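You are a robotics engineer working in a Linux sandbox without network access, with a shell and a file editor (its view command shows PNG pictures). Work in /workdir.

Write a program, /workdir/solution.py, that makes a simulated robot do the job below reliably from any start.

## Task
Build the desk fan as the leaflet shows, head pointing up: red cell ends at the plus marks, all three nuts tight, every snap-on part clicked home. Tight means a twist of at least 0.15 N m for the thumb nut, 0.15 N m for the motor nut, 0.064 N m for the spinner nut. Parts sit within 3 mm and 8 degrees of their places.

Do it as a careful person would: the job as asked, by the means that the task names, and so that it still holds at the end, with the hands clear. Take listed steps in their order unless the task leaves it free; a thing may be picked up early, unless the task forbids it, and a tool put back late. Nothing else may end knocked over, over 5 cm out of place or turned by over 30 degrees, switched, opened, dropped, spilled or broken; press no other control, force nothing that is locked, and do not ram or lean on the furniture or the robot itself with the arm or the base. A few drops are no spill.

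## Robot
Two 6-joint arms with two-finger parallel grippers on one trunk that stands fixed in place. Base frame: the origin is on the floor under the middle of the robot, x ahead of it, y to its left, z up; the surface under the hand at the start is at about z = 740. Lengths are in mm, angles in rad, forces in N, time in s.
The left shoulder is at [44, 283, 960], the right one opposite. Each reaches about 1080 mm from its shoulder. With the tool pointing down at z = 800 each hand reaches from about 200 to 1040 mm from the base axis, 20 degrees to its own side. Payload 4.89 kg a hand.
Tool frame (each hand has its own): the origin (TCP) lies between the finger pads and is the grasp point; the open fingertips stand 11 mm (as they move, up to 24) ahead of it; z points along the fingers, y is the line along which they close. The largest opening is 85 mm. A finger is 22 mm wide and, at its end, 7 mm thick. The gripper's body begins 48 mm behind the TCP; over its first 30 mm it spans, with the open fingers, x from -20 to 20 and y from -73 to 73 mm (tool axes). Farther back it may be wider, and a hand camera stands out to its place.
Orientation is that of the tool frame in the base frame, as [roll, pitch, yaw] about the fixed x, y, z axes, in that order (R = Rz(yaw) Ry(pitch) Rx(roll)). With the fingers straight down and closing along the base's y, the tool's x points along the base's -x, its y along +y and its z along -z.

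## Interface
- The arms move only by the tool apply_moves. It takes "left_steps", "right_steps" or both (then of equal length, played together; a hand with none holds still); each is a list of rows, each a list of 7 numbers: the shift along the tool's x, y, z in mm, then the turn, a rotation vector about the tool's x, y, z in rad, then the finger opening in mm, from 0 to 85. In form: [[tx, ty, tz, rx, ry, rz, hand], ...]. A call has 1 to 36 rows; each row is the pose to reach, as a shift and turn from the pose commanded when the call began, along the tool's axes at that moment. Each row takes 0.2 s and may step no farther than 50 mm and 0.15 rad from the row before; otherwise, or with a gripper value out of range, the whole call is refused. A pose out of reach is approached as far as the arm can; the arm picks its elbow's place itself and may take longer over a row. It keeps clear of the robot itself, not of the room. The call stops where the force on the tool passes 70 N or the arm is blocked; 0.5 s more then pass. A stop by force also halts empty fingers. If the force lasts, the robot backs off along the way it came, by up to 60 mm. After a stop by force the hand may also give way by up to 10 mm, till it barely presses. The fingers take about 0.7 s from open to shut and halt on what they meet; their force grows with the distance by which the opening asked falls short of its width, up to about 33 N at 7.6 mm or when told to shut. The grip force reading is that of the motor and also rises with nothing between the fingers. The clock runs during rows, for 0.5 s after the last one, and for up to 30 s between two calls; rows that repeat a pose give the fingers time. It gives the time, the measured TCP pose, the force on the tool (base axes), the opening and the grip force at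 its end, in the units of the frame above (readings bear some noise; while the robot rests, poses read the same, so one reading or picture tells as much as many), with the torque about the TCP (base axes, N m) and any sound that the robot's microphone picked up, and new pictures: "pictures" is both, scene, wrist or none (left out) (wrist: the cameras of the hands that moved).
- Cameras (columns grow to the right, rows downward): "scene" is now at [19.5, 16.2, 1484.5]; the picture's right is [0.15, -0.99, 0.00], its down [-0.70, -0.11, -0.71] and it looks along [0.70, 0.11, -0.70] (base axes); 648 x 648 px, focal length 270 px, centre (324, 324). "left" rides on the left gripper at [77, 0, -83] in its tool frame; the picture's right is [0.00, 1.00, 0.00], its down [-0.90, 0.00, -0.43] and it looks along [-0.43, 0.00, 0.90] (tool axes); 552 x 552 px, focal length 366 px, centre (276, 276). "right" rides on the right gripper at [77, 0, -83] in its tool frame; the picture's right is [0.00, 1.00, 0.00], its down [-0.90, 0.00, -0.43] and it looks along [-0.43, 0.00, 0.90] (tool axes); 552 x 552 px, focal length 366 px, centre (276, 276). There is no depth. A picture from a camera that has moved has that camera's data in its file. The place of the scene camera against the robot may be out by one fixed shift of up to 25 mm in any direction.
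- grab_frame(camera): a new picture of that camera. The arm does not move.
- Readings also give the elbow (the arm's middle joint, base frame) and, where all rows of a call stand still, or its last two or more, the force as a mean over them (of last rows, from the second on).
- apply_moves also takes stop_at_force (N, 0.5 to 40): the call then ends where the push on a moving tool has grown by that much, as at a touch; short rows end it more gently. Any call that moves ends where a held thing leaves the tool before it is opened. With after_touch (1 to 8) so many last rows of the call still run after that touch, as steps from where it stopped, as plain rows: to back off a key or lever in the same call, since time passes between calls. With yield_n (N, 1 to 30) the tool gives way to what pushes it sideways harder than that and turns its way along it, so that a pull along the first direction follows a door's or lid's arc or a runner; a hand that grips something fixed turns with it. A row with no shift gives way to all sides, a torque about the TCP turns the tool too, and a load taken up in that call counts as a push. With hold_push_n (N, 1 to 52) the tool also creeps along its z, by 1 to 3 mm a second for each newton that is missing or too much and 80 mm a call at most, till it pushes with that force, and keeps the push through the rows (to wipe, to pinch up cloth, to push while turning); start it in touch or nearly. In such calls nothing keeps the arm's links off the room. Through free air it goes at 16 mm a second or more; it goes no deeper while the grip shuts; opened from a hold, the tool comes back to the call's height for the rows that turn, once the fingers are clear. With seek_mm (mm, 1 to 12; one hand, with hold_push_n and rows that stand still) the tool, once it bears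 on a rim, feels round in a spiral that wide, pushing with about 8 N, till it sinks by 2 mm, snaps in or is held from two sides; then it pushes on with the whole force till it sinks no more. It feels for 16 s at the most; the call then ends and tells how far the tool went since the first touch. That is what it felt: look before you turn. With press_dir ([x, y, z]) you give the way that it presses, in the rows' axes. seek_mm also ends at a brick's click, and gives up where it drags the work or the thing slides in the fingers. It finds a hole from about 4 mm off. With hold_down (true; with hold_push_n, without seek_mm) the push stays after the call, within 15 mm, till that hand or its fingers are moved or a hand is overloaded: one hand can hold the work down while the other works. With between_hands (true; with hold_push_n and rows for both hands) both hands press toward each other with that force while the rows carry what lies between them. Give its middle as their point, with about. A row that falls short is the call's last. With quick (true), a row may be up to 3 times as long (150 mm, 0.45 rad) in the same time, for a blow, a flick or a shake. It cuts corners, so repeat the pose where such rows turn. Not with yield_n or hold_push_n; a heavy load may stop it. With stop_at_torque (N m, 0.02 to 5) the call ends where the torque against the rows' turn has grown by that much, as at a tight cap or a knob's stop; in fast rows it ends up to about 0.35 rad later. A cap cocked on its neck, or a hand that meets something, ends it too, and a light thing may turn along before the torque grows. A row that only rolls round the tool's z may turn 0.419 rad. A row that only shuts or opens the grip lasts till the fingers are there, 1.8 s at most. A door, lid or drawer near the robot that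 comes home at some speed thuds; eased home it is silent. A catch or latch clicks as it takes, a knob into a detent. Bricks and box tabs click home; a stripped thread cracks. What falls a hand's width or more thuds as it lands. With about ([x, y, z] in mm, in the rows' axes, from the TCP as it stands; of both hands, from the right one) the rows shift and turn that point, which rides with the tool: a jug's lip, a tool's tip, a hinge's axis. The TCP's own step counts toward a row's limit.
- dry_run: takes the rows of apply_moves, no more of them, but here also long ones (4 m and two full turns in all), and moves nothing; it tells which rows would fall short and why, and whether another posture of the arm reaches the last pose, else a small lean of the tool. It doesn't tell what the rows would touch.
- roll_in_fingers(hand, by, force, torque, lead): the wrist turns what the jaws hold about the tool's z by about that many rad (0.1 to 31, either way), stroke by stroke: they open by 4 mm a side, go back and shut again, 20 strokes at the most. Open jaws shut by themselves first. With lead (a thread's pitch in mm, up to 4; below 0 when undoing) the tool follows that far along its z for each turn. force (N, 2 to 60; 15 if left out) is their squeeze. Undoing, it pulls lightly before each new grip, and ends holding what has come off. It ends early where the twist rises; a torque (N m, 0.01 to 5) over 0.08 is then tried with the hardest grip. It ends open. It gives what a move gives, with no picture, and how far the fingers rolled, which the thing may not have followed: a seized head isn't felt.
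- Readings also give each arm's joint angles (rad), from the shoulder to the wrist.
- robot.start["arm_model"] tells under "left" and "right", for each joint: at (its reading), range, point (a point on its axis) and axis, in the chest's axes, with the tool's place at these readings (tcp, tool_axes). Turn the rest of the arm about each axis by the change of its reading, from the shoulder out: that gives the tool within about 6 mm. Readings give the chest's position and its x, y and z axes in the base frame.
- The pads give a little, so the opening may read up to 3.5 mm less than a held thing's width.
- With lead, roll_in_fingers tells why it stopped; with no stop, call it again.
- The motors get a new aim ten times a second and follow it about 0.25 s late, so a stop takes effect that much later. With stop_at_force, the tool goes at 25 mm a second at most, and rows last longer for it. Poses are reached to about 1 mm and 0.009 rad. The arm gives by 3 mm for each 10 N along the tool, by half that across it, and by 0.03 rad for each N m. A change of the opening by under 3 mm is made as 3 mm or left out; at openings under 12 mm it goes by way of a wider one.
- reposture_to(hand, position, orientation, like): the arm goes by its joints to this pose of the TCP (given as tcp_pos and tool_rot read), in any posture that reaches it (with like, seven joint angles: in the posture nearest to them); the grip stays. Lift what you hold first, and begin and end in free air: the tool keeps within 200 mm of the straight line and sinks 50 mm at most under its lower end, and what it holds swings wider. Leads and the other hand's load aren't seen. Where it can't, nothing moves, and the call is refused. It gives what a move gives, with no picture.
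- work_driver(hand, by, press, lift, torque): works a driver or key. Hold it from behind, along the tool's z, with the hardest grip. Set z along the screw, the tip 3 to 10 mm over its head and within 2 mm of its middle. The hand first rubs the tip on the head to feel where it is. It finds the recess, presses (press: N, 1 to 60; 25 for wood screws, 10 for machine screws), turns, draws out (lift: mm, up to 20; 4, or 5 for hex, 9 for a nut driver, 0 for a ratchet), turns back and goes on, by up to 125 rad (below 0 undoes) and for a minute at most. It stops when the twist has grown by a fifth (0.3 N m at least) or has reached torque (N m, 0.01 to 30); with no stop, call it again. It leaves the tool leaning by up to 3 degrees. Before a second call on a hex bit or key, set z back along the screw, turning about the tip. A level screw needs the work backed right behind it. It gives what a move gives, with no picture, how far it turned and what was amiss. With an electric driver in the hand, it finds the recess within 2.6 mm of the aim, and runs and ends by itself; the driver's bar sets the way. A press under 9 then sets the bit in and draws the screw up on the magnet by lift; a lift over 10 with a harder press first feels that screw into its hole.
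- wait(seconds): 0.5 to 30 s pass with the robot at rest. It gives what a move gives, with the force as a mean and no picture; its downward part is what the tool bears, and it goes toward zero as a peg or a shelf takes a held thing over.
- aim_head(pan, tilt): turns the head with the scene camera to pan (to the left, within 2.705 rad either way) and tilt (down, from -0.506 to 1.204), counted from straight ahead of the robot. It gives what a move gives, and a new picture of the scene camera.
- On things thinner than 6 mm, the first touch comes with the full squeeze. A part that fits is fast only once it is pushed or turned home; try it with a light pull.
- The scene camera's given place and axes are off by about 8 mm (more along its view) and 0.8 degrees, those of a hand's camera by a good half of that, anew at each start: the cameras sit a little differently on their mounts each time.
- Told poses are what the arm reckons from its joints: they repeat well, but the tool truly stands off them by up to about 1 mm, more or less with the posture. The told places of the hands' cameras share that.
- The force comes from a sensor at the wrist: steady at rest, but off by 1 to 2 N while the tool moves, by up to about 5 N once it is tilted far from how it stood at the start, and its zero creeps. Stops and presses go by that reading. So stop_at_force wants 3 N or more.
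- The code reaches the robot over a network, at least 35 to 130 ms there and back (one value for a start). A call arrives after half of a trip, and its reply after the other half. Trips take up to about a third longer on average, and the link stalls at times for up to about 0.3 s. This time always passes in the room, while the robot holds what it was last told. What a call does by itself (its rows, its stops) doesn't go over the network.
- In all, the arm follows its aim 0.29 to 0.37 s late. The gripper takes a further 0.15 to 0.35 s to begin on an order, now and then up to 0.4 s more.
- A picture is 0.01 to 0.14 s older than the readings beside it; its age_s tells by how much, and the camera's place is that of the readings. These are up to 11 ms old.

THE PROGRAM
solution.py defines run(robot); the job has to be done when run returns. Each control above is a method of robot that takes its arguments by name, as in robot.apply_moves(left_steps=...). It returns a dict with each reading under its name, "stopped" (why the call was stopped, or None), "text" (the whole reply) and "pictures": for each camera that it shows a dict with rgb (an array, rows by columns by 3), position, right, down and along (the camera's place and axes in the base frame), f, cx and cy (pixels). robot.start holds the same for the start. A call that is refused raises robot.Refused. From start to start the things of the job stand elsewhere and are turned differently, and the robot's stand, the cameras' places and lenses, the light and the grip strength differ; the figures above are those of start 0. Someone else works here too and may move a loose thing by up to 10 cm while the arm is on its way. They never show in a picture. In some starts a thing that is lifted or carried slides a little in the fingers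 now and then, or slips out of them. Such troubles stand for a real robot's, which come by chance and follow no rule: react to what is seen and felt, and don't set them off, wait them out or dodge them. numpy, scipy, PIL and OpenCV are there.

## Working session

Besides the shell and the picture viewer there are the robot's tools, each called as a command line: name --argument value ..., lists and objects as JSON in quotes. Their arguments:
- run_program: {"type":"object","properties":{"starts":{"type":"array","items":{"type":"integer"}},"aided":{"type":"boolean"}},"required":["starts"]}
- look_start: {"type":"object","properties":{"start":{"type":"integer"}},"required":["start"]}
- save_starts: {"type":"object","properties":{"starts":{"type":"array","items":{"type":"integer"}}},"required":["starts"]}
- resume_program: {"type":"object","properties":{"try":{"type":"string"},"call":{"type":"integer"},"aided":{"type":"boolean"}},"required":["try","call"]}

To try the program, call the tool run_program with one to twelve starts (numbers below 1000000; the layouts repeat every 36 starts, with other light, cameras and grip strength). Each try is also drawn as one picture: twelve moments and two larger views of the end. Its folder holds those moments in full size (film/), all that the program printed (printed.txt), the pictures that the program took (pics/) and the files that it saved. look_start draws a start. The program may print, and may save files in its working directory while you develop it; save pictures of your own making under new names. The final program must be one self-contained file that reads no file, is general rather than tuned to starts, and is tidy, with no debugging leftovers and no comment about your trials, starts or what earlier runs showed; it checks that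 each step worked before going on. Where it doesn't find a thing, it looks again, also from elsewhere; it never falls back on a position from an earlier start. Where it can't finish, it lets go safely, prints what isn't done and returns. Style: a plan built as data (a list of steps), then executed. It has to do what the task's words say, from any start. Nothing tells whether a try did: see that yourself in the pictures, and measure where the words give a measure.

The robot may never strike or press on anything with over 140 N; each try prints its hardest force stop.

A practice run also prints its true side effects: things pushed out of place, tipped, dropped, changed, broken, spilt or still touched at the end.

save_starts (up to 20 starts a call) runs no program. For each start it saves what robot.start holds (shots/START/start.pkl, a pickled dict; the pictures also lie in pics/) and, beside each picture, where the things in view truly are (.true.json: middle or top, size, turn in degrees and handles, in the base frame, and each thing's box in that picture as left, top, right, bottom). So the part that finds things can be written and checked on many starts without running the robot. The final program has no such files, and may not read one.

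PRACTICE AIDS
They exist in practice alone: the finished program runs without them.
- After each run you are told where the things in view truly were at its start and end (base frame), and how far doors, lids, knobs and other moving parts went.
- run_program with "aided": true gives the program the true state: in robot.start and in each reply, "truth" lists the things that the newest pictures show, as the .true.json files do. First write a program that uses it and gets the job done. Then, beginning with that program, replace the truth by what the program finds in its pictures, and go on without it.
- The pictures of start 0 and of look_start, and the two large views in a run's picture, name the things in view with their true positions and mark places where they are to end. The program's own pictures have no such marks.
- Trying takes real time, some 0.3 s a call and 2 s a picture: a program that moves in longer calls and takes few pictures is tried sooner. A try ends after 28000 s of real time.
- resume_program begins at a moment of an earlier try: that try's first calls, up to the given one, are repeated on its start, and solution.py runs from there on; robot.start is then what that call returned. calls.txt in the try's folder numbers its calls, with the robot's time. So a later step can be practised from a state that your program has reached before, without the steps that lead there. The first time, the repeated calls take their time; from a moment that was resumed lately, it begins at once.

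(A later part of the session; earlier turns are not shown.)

```bash
cd /workdir && wc -l src/* dev/*.py && cat src/a_geom.py src/b_shapes.py
```

```text
      0 src/__pycache__
    256 src/a_geom.py
    229 src/b_shapes.py
    285 src/c_fit.py
    212 src/d_arm.py
    141 src/e_kinds.py
    192 src/f_find.py
    215 src/g_room.py
    521 src/h_job.py
     74 src/i_plan.py
     49 dev/base.py
     12 dev/checks.py
     18 dev/data3.py
     44 dev/dv.py
    131 dev/e1.py
     55 dev/fake.py
   2191 dev/fan.py
     66 dev/hooks.py
     32 dev/m1.py
     28 dev/m2.py
     15 dev/m3.py
      5 dev/m4.py
     57 dev/m5.py
     40 dev/m6.py
     30 dev/m7.py
    133 dev/meas.py
     16 dev/mont.py
     15 dev/r1.py
     19 dev/r2.py
     11 dev/r3.py
     89 dev/r4.py
     10 dev/t1.py
     16 dev/t2.py
     21 dev/t3.py
     31 dev/t4.py
     28 dev/t5.py
     23 dev/t6.py
     12 dev/t7.py
     18 dev/t8.py
      7 dev/tmp.py
     10 dev/v1.py
      7 dev/v2.py
     50 dev/xb.py
   5414 totalwc: src/__pycache__: Is a directory
```

```bash
cd /workdir && cat src/c_fit.py src/d_arm.py
```

```text
# --------------------------------------------------------------------------- fitting shapes to pictures

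def ramp(value, zero, one):
    return np.clip((value - zero) / (one - zero), 0, 1)


class View:
    """One picture of a hand's camera, with the places of the camera and the tool."""

    def __init__(self, picture, tool, opening, correction, held=None):
        self.rgb, self.f = np.asarray(picture["rgb"], np.uint8), float(picture["f"])
        self.centre = np.array([picture["cx"], picture["cy"]], float) - 0.5
        axes = np.array([picture["right"], picture["down"], picture["along"]], float).T
        self.told = frame(picture["position"], Rotation.from_matrix(axes).as_matrix())
        self.tool, self.opening, self.correction = tool, opening, correction
        self.riders = [(finger_shape(opening), np.eye(4))] + ([held] if held else [])
        self.cache = {}

    @property
    def pose(self):
        return self.told @ self.correction

    @property
    def eye(self):
        return self.pose[:3, 3]

    def from_tool(self, riders=1):
        """The same picture, placed in the tool frame."""
        view = copy.copy(self)
        view.told, view.tool, view.riders = inv(self.tool) @ self.told, np.eye(4), self.riders[:riders]
        return view

    def project(self, points):
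        q = apply(inv(self.pose), points)
        return self.centre + self.f * q[..., :2] / np.maximum(q[..., 2:], 1.0)

    def shows(self, points, blockers=(), border=6):
        """Which points lie in the picture and not behind the fingers, their load or a blocker."""
        pixels = self.project(points)
        seen = (pixels > border).all(1) & (pixels < np.array(self.rgb.shape[1::-1]) - 1 - border).all(1)
        for shape, pose, grow in [(s, self.tool @ p, 1.2) for s, p in self.riders] + [(*b, -0.2) for b in blockers]:
            back = inv(pose)
            seen[seen] = ~shape.hides(apply(back, points[seen]), apply(back, self.eye), grow)
        return seen

    def cached(self, name, make):
        if name not in self.cache:
            self.cache[name] = make()
        return self.cache[name]

    @property
    def smooth(self):
        """The picture with its dark tones lifted and its grain smoothed, in hundredths of a grey level."""
        def make():
            lifted = (25500 * ((np.arange(256) + 12) / 267) ** 0.75).astype(np.uint16)
            return cv2.GaussianBlur(lifted[self.rgb], (0, 0), 0.7)
        return self.cached("smooth", make)

    @property
    def edge_maps(self):
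        """For eight directions, how clear an edge across that direction lies at or beside each pixel (0 to 255)."""
        def make():
            gx, gy = (cv2.Sobel(self.smooth, cv2.CV_32F, *d, scale=1 / 800) for d in ((1, 0), (0, 1)))
            xx, xy, yy = (cv2.blur((a * b).sum(2), (3, 3)) for a, b in ((gx, gx), (gx, gy), (gy, gy)))
            maps = []
            for a in np.arange(8) * math.pi / 8:
                power = np.sqrt(np.maximum((xx - yy) * math.cos(2 * a) + 2 * xy * math.sin(2 * a), 0))
                power = power * (power ** 2 / (xx + yy + 1e-3))
                maps.append(cv2.GaussianBlur(255 * power / (power + 6), (0, 0), 0.6).astype(np.uint8))
            return np.array(maps)
        return self.cached("edges", make)

    @property
    def colours(self):
        """How much every other pixel is of each colour (0 to 255), judged against the table's own."""
        def make():
            log = np.log(cv2.GaussianBlur(self.rgb, (0, 0), 0.9)[::2, ::2].astype(np.float32) + 8)
            u, v, light = log[..., 0] - log[..., 1], log[..., 2] - log[..., 1], log[..., 1]
            teal = (u + v < -0.25) & (u < -0.2) & (np.abs(v) < 0.2)
            table = [np.median(c[teal]) for c in (u, v, light)] if teal.mean() > 0.03 else (-0.39, -0.02, 4.9)
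            u, v, light = u - table[0], v - table[1], light - table[2]
            plain, tinted = ramp(np.abs(v), 0.14, 0.08), ramp(u, 0.14, 0.28)
            violet, bright = tinted * ramp(v, 0.06, 0.12), tinted * plain * ramp(light, -0.4, -0.15)
            maps = dict(table=ramp(u, 0.22, 0.12) * ramp(np.abs(v), 0.2, 0.12), violet=violet, bright=bright,
                        lilac=np.minimum(violet + 0.7 * bright * ramp(light, 0.25, 0.4), 1),
                        dark=tinted * plain * ramp(light, -0.15, -0.4), mesh=ramp(u, 0.03, 0.18) * plain,
                        green=ramp(u, 0.4, 0.25) * ramp(v, -0.12, -0.24), red=ramp(u, 0.55, 0.8),
                        gold=tinted * ramp(v, -0.1, -0.25), blue=ramp(u, 0.25, 0.1) * ramp(v, 0.15, 0.35),
                        dim=ramp(light, 0.0, -0.3))
            maps["laden"] = np.minimum(maps["dark"] + maps["green"] + maps["red"], 1)
            return {name: (255 * share).astype(np.uint8) for name, share in maps.items()}
        return self.cached("colours", make)

    @property
    def worth(self):
        """What every other pixel tells of the table: more where it looks down steeply, nothing behind a finger."""
        def make():
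            rows, columns = self.rgb.shape[:2]
            pixels = np.stack(np.meshgrid(np.arange(4, columns, 8), np.arange(4, rows, 8)), -1)
            rays = np.c_[(pixels.reshape(-1, 2) - self.centre) / self.f, np.ones(pixels.size // 2)]
            rays = rays / np.linalg.norm(rays, axis=1, keepdims=True) @ self.pose[:3, :3].T
            worth = (self.shows(self.eye + 250 * rays) * np.maximum(-rays[:, 2], 0) ** 3).reshape(pixels.shape[:2])
            worth[-5:] = 0
            worth = ndimage.minimum_filter(worth, 3, mode="nearest").astype(np.float32)
            return cv2.resize(worth, self.colours["table"].shape[::-1])
        return self.cached("worth", make)


def visible_edges(view, shape, pose, blockers):
    """The shape's edge points that the view shows, and the direction across each edge in the picture."""
    eye = apply(inv(pose), view.eye)
    points, tangents = shape.edges(eye)
    keep = ~shape.hides(points, eye, -0.25)
    keep[keep] = view.shows(apply(pose, points[keep]), blockers)
    points, tangents = points[keep], tangents[keep]
    along = view.project(apply(pose, points + 0.2 * tangents)) - view.project(apply(pose, points))
    length = np.linalg.norm(along, axis=1)
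    keep = length > 0.03
    return points[keep], tangents[keep], along[keep][:, ::-1] * [-1, 1] / length[keep, None]


def edge_offsets(view, pixels, normals, reach):
    """How far along each normal the nearest clear edge lies, in pixels, and a weight for it."""
    steps = np.arange(-reach - 1, reach + 1.01, 0.25)
    across = pixels[:, None] + steps[:, None] * normals[:, None]
    profile = 0
    for side in (-1, 0, 1):
        at = (across + side * normals[:, None, ::-1] * [1, -1]).astype(np.float32)
        profile = profile + cv2.remap(view.smooth, at[..., 0], at[..., 1], cv2.INTER_CUBIC) / 300
    slope, steps = np.linalg.norm(profile[:, 4:] - profile[:, :-4], axis=2), steps[2:-2]
    middle = slope[:, 1:-1]
    peak = (middle >= slope[:, :-2]) & (middle > slope[:, 2:]) & (middle > 4)
    merit = np.where(peak, np.sqrt(middle) * np.exp(-0.5 * (steps[1:-1] / (0.6 * reach)) ** 2), 0)
    row, k = np.arange(len(pixels)), merit.argmax(1) + 1
    a, b, c = slope[row, k - 1], slope[row, k], slope[row, k + 1]
    offset = steps[k] + 0.25 * np.clip(0.5 * (a - c) / np.minimum(a - 2 * b + c, -1e-6), -1, 1)
    return offset, np.where(merit.max(1) > 0, np.minimum(b / 20, 1), 0)


@dataclass
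class Match:
    """Points of a shape's edges, paired with the edges that a view shows."""
    view: View
    points: np.ndarray
    normals: np.ndarray
    pixels: np.ndarray
    weights: np.ndarray

    def linear(self, pose):
        """The misses in pixels, and how they change with a step of the thing and of the camera."""
        world, camera = apply(pose, self.points), self.view.pose
        q = apply(inv(camera), world)
        miss = ((self.view.project(world) - self.pixels) * self.normals).sum(1)
        pull = self.view.f / q[:, 2:] * np.c_[self.normals, -(self.normals * q[:, :2]).sum(1) / q[:, 2]]
        outer = pull @ camera[:3, :3].T
        return miss, np.c_[outer, np.cross(world - pose[:3, 3], outer)], -np.c_[pull, np.cross(q, pull)]


def match_edges(view, shape, pose, reach, blockers=()):
    points, _, normals = visible_edges(view, shape, pose, blockers)
    pixels = view.project(apply(pose, points))
    offset, weights = edge_offsets(view, pixels, normals, reach) if len(points) else (np.zeros(0), np.zeros(0))
    return Match(view, points, normals, pixels + offset[:, None] * normals, weights)


@dataclass
class Fit:
    pose: np.ndarray
    share: float        # of the edge points in sight, the share that lies on a clear edge
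    count: int          # edge points in sight
    spread: np.ndarray  # how uncertain each of the six steps is


def refine(shape, pose, views, leeway, blockers=(), reaches=(4, 3, 2, 1.5, 1.5), expected=None):
    """Draws the shape onto the edges in the views. leeway: how far it may be off, in mm and rad."""
    expected = pose if expected is None else expected
    stiffness = np.diag(1 / np.maximum(leeway, 1e-5) ** 2)
    for reach in reaches:
        matches = [match_edges(view, shape, pose, reach, blockers) for view in views]
        clear = np.concatenate([m.weights for m in matches])
        for _ in range(3):
            miss, slope, _ = (np.concatenate(part) for part in zip(*(m.linear(pose) for m in matches)))
            weight = clear / (1 + (miss / (0.25 * reach)) ** 2) * min(4, 200 / max(len(miss), 1))
            off = np.r_[pose[:3, 3] - expected[:3, 3], rotvec(pose[:3, :3] @ expected[:3, :3].T)]
            normal = slope.T @ (slope * weight[:, None]) + stiffness
            pose = nudged(pose, -np.linalg.solve(normal, slope.T @ (weight * miss) + stiffness @ off))
    share = float(np.mean((np.abs(miss) < 0.8) * np.minimum(2 * clear, 1))) if len(miss) else 0.0
    return Fit(pose, share, len(miss), np.sqrt(np.diag(np.linalg.inv(normal))))


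def share_at(shape, pose, views, blockers=()):
    return refine(shape, pose, views, np.zeros(6), blockers, (1.5,)).share


def traced(shape, pose, view):
    """The shape's clear edges just as this view shows them, so that what its model lacks can't mislead a later fit."""
    points, tangents, normals = visible_edges(view, shape, pose, ())
    offset, weights = edge_offsets(view, view.project(apply(pose, points)), normals, 2.5)
    seen = apply(inv(view.pose) @ pose, points)
    seen[:, :2] += offset[:, None] * normals * seen[:, 2:] / view.f
    return Shape().edge(apply(inv(pose) @ view.pose, seen)[weights > 0.3], tangents[weights > 0.3])


def edge_scores(shape, poses, views, blockers=(), seen_at=None):
    """How well the shape's edges lie on the pictures' edges at each of these poses (0 to 1)."""
    total, count = np.zeros(len(poses)), 0
    for view in views:
        points, tangents, _ = visible_edges(view, shape, poses[len(poses) // 2] if seen_at is None else seen_at,
                                            blockers)
        thin = max(1, len(points) // 130)
        points, tangents = points[::thin].astype(np.float32), tangents[::thin].astype(np.float32)
        for first in range(0, len(poses), 400):
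            to_camera = (inv(view.pose) @ poses[first:first + 400]).astype(np.float32)
            turn = to_camera[:, :3, :3].transpose(0, 2, 1)
            q, t = points @ turn + to_camera[:, None, :3, 3], tangents @ turn
            flat = q[..., :2] / q[..., 2:]
            along = t[..., :2] - flat * t[..., 2:]
            direction = np.rint(np.arctan2(along[..., 0], -along[..., 1]) * (8 / math.pi)).astype(int) % 8
            pixel = np.clip(np.rint(view.centre + view.f * flat).astype(int), 0, np.array(view.rgb.shape[1::-1]) - 1)
            total[first:first + 400] += view.edge_maps[direction, pixel[..., 1], pixel[..., 0]].sum(1)
        count += len(points)
    return total / 255 / max(count, 1)


def ladder(half, step):
    n = int(math.ceil(half / step))
    return np.arange(-n, n + 1) * step


def pose_grid(pose, xs=(0,), ys=(0,), zs=(0,), turns=((0, 0, 0),)):
    """The pose under every pairing of these shifts and turns, along the outer frame's axes."""
    shifts = np.stack(np.meshgrid(xs, ys, zs), -1).reshape(-1, 3)
    poses = np.repeat([nudged(pose, np.r_[0, 0, 0, t]) for t in turns], len(shifts), axis=0)
    poses[:, :3, 3] += np.tile(shifts, (len(turns), 1))
    return poses


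def about_z(angles):
    return [(0, 0, a) for a in angles]


def search(shape, poses, views, leeway, blockers=(), tries=3, expected=None):
    """Refines the few best and distinct poses of a grid and gives the best fit."""
    scores, fits = edge_scores(shape, poses, views, blockers, expected), []
    size = np.linalg.norm(shape.edges(1e3 * UP)[0], axis=1).max()
    for _ in range(tries):
        start = poses[scores.argmax()]
        fits.append(refine(shape, start, views, leeway, blockers, (3, 2, 1.5, 1.5)))
        apart = np.abs((poses - start)[:, :3] * [size, size, size, 1]).max((1, 2))
        scores = np.where(apart < 1.6, -1, scores)
        if scores.max() < 0:
            break
    return max(fits, key=lambda fit: fit.share)


def camera_from_pads(view):
    """A first correction of the camera's place, from where the finger pads appear."""
    own, shape = view.from_tool(riders=0), pad_shape(view.opening)
    shifts = pose_grid(np.eye(4), ladder(12, 0.7), ladder(12, 0.7), ladder(24, 1.0))
    shifts[:, :3, 3] = shifts[:, :3, 3] @ own.pose[:3, :3].T
    fit = search(shape, shifts, [own], [20, 20, 20, 0.015, 0.015, 0.015], tries=6)
    return inv(own.told) @ inv(fit.pose) @ own.pose, fit.share


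def camera_from_turns(views, shape, poses):
    """The camera's correction that lets one still thing, found at these poses, and the pads agree in all views."""
    correction, pose = views[0].correction, poses[0]
    pads = [view.from_tool(riders=0) for view in views]
    for reach in (1.5, 2, 1.5, 1.5):
        matches = [match_edges(v, shape, p, reach) for v, p in zip(views, poses)]
        pad_matches = [match_edges(v, pad_shape(v.opening), np.eye(4), 2) for v in pads]
        for softness in (5, 1, 0.4, 0.4):
            normal, pull = np.diag([0, 0, 0, 1e5, 1e5, 0, 0, 0, 0, 0, 0, 0]) + 1e-6 * np.eye(12), np.zeros(12)
            for m, moves, weight in [(m, 1, 1.0) for m in matches] + [(m, 0, 0.5) for m in pad_matches]:
                miss, thing, camera = m.linear(pose if moves else np.eye(4))
                slope, weight = np.c_[thing * moves, camera], weight * m.weights / (1 + (miss / softness) ** 2)
                normal, pull = normal + slope.T @ (slope * weight[:, None]), pull + slope.T @ (weight * miss)
            step = -np.linalg.solve(normal, pull)
            pose, correction = nudged(pose, step[:6]), correction @ frame(step[6:9], rot(step[9:]))
            for view in views + pads:
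                view.correction = correction
        poses = [pose] * len(views)
    return correction, refine(shape, pose, views, np.full(6, 1e-5), reaches=(1.5,))



# --------------------------------------------------------------------------- arms

DOWN = frame(rotation=np.diag([-1.0, 1.0, -1.0]))   # fingers down, camera towards -x
STRETCH, ROLL = 808.0, 2.95                         # how far an arm may stretch and its wrist roll
HAND_BALLS = np.array([(0, 0, -5, 32), (0, 42, -62, 32), (0, -42, -62, 32), (78, 0, -100, 36), (-36, 0, -100, 32),
                       (0, 0, -100, 46), (0, 0, -145, 46), (0, 0, -190, 50)], float)


class Trouble(Exception):
    """Something did not go as it should."""


@contextmanager
def reporting():
    """Prints a trouble and goes on."""
    try:
        yield
    except Trouble as trouble:
        print(f"Trouble: {trouble}.")


class Link:
    """The robot with its newest reply, and how often it has heard a part click home or pop off."""

    def __init__(self, robot):
        self.robot, self.reply, self.clicks, self.pops = robot, robot.start, 0, 0

    def call(self, control, **arguments):
        try:
            self.reply = getattr(self.robot, control)(**arguments)
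        except self.robot.Refused as refusal:
            raise Trouble(f"the robot refused a call: {refusal}") from refusal
        heard = " ".join(line for line in self.reply["text"].splitlines() if line.startswith("heard"))
        self.clicks, self.pops = self.clicks + heard.count("snap"), self.pops + heard.count("pop")
        return self.reply


@dataclass
class Posture:
    stretch: float      # from the shoulder to the first wrist joint
    roll: float         # of the last joint
    bones: np.ndarray   # elbow, end of the forearm, first wrist joint, wrist centre


class Arm:
    """One arm with its gripper and camera."""

    def __init__(self, link, name):
        self.link, self.name, self.side = link, name, 1 if name == "left" else -1
        self.shoulder = np.array([60.0, self.side * 420.0, 960.0])
        self.home = upright(380, self.side * 480, 1020) @ DOWN
        self.asked, self.correction = 85.0, np.eye(4)
        self.load, self.grip, self.width = None, None, 0.0   # the thing held, its pose in the tool frame, the opening
        self.trace = None                                    # the load's edges as they looked when it was taken

    def reading(self, what):
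        return np.array(self.link.reply[f"{self.name}_{what}"], float)

    @property
    def pose(self):
        return frame(self.reading("tcp_pos"), Rotation.from_euler("xyz", self.reading("tool_rot")).as_matrix())

    @property
    def opening(self):
        return max(float(self.reading("gripper_width")), 0.0)

    @property
    def twist(self):
        """The torque against a clockwise turn."""
        return self.reading("ft_torque")[2]

    def posture(self, pose):
        axis = pose[:3, 2]
        wrist = pose[:3, 3] - 242 * axis
        x, y, _ = wrist - self.shoulder
        heading = math.atan2(y, x) + self.side * math.asin(min(1.0, 134 / math.hypot(x, y)))
        out = np.array([math.cos(heading), math.sin(heading), 0])
        across = cross(UP, out)
        ahead = unit(cross(axis, across))
        joint = wrist - 100 * ahead
        far, high = (joint - self.shoulder) @ out, joint[2] - self.shoulder[2]
        stretch = math.hypot(far, high)
        rise = math.atan2(high, far) + math.acos(min((425 ** 2 + stretch ** 2 - 392 ** 2) / (850 * stretch), 1))
        elbow = self.shoulder + 425 * (math.cos(rise) * out + math.sin(rise) * UP)
        roll = math.atan2(cross(ahead, pose[:3, 0]) @ axis, -ahead @ pose[:3, 0])
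        return Posture(stretch, roll, np.array([elbow, joint + self.side * 127 * across, joint, wrist]))

    def balls(self, pose):
        """Centres and radii of balls that enclose the forearm, the wrist and the hand."""
        bones = self.posture(pose).bones
        centres = np.vstack([np.linspace(a, b, n) for a, b, n in zip(bones, bones[1:], (8, 3, 3))])
        return np.vstack([centres, apply(pose, HAND_BALLS[:, :3])]), np.r_[np.full(len(centres), 58), HAND_BALLS[:, 3]]

    def solids(self):
        """The hand, with the fingers as they are and as they are asked to be, and its load, in the tool frame."""
        openings = {round(self.opening), round(self.width if self.load else self.asked)}
        return ([(shape, np.eye(4)) for opening in openings for shape in hand_shapes(opening)]
                + ([(self.load.kind.shape, self.grip)] if self.load else []))

    def strain(self, pose):
        """How awkward the pose is; infinite if the arm can't reach it and a little above it."""
        posture = self.posture(raised(pose, 45))
        if posture.stretch > STRETCH or abs(posture.roll) > ROLL:
            return math.inf
        return (posture.roll / ROLL) ** 4 + 2 * max(0, (posture.stretch - 760) / (STRETCH - 760)) ** 2

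    def facing(self, point):
        """The tool pointing down at the point, its wrist in the middle of its range."""
        pose = upright(*point) @ DOWN
        return pose @ turned(z=self.posture(pose).roll)

    def within_reach(self, pose):
        """The pose, drawn level towards the shoulder as far as need be."""
        for _ in range(6):
            excess = self.posture(pose).stretch - STRETCH - 3
            if excess <= 0:
                break
            pose = shifted(pose, (excess + 0.5) * unit((self.shoulder - pose[:3, 3]) * [1, 1, 0]))
        return pose

    def column(self, pose, first, last, step):
        """Poses straight over this one, from one height to the other."""
        heights = np.linspace(first, last, math.ceil(abs(last - first) / step) + 1)[1:]
        return [self.within_reach(raised(pose, height - pose[2, 3])) for height in heights]

    def path(self, start, goal, step=45.0, bulge=0.0):
        """Poses along a line, bent towards the robot by the bulge; the wrist rolls the way that stays in range."""
        normal = cross(start[:3, 2], goal[:3, 2])
        swing = normal / max(np.linalg.norm(normal), 1e-9) * math.acos(np.clip(start[:3, 2] @ goal[:3, 2], -1, 1))
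        twist = rotvec((rot(swing) @ start[:3, :3]).T @ goal[:3, :3])[2]

        def at(t):
            return frame(start[:3, 3] + t * (goal[:3, 3] - start[:3, 3]) - [bulge * math.sin(math.pi * t), 0, 0],
                         rot(t * swing) @ start[:3, :3] @ rot((0, 0, t * twist)))

        end = np.unwrap([self.posture(at(t)).roll for t in np.linspace(0, 1, 7)])[-1]
        twist += end - wrap(end)
        rows = max(1, math.ceil(max((gap(start, goal)[0] + math.pi * bulge) / step,
                                    math.hypot(np.linalg.norm(swing), twist) / 0.135)))
        return [self.within_reach(at(k / rows)) for k in range(1, rows + 1)]

    def send(self, rows, **options):
        """One call with these shifts and turns; tells why it was stopped, if it was."""
        steps = [[*map(float, row), self.asked] for row in rows]
        stopped = self.link.call("apply_moves", **{f"{self.name}_steps": steps}, **options)["stopped"]
        if self.load and stopped and not options:
            self.link.call("wait", seconds=1.0)
        if self.load and self.opening < self.width - 3.5:
            thing, self.load = self.load, None
            if not thing.fitted:
                thing.pose, thing.lost = self.pose @ self.grip, True
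            raise Trouble(f"the {thing.kind.name} slipped out of the fingers")
        return stopped

    def follow(self, poses, **options):
        """Runs through the poses; tells why it was stopped, if it was."""
        while poses:
            back, rows = inv(self.pose), []
            for pose in poses[:36]:
                step = back @ pose
                if rows and np.linalg.norm(rotvec(step)) > 2.8:
                    break
                rows.append([*step[:3, 3], *rotvec(step)])
            poses = poses[len(rows):]
            stopped = self.send(rows, **options)
            if stopped:
                return stopped
        return None

    def run_through(self, poses):
        """A move through free air."""
        stopped = self.follow(poses + poses[-1:])
        if stopped:
            raise Trouble(f"the {self.name} arm was stopped: {stopped}")

    def move(self, goal, step=45.0):
        self.run_through(self.path(self.pose, goal, step))

    def rise(self, by):
        height = self.pose[2, 3]
        self.run_through(self.column(self.pose, height, height + by, 12))

    def descend(self, goal, step=4.0, force=5.0):
        """Goes straight down the line over the goal, slowly, to the goal or a touch; tells whether it touched."""
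        height = self.pose[2, 3]
        across = self.path(self.pose, raised(goal, height - goal[2, 3]), 5)[:-1]
        return bool(self.follow(across + self.column(goal, height, goal[2, 3], step), stop_at_force=force))

    def stand(self, rows=2, **options):
        return self.send([[0] * 6] * rows, **options)

    def press(self, force, rows=7, **options):
        """Pushes straight down. The arm gives more along the tool than across it, so it is aimed to make up for that."""
        down = -self.pose[2, :3]
        return self.stand(rows, hold_push_n=force, press_dir=list(map(float, unit(down * [1, 1, 2]))), **options)

    def roll(self, by, step, **options):
        """Rolls the tool about its own axis; tells why it was stopped, if it was."""
        angles = np.linspace(0, by, math.ceil(abs(by) / step) + 1)[1:]
        return self.send([[0, 0, 0, 0, 0, angle] for angle in angles], **options)

    def fingers(self, opening):
        self.asked = float(np.clip(opening, 0, 85))
        self.stand()
        return self.opening

    def view(self):
        picture = self.link.robot.grab_frame(camera=self.name)["pictures"][self.name]
        held = (self.load.kind.shape, self.grip) if self.load else None
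        return View(picture, self.pose, self.opening, self.correction, held)
```

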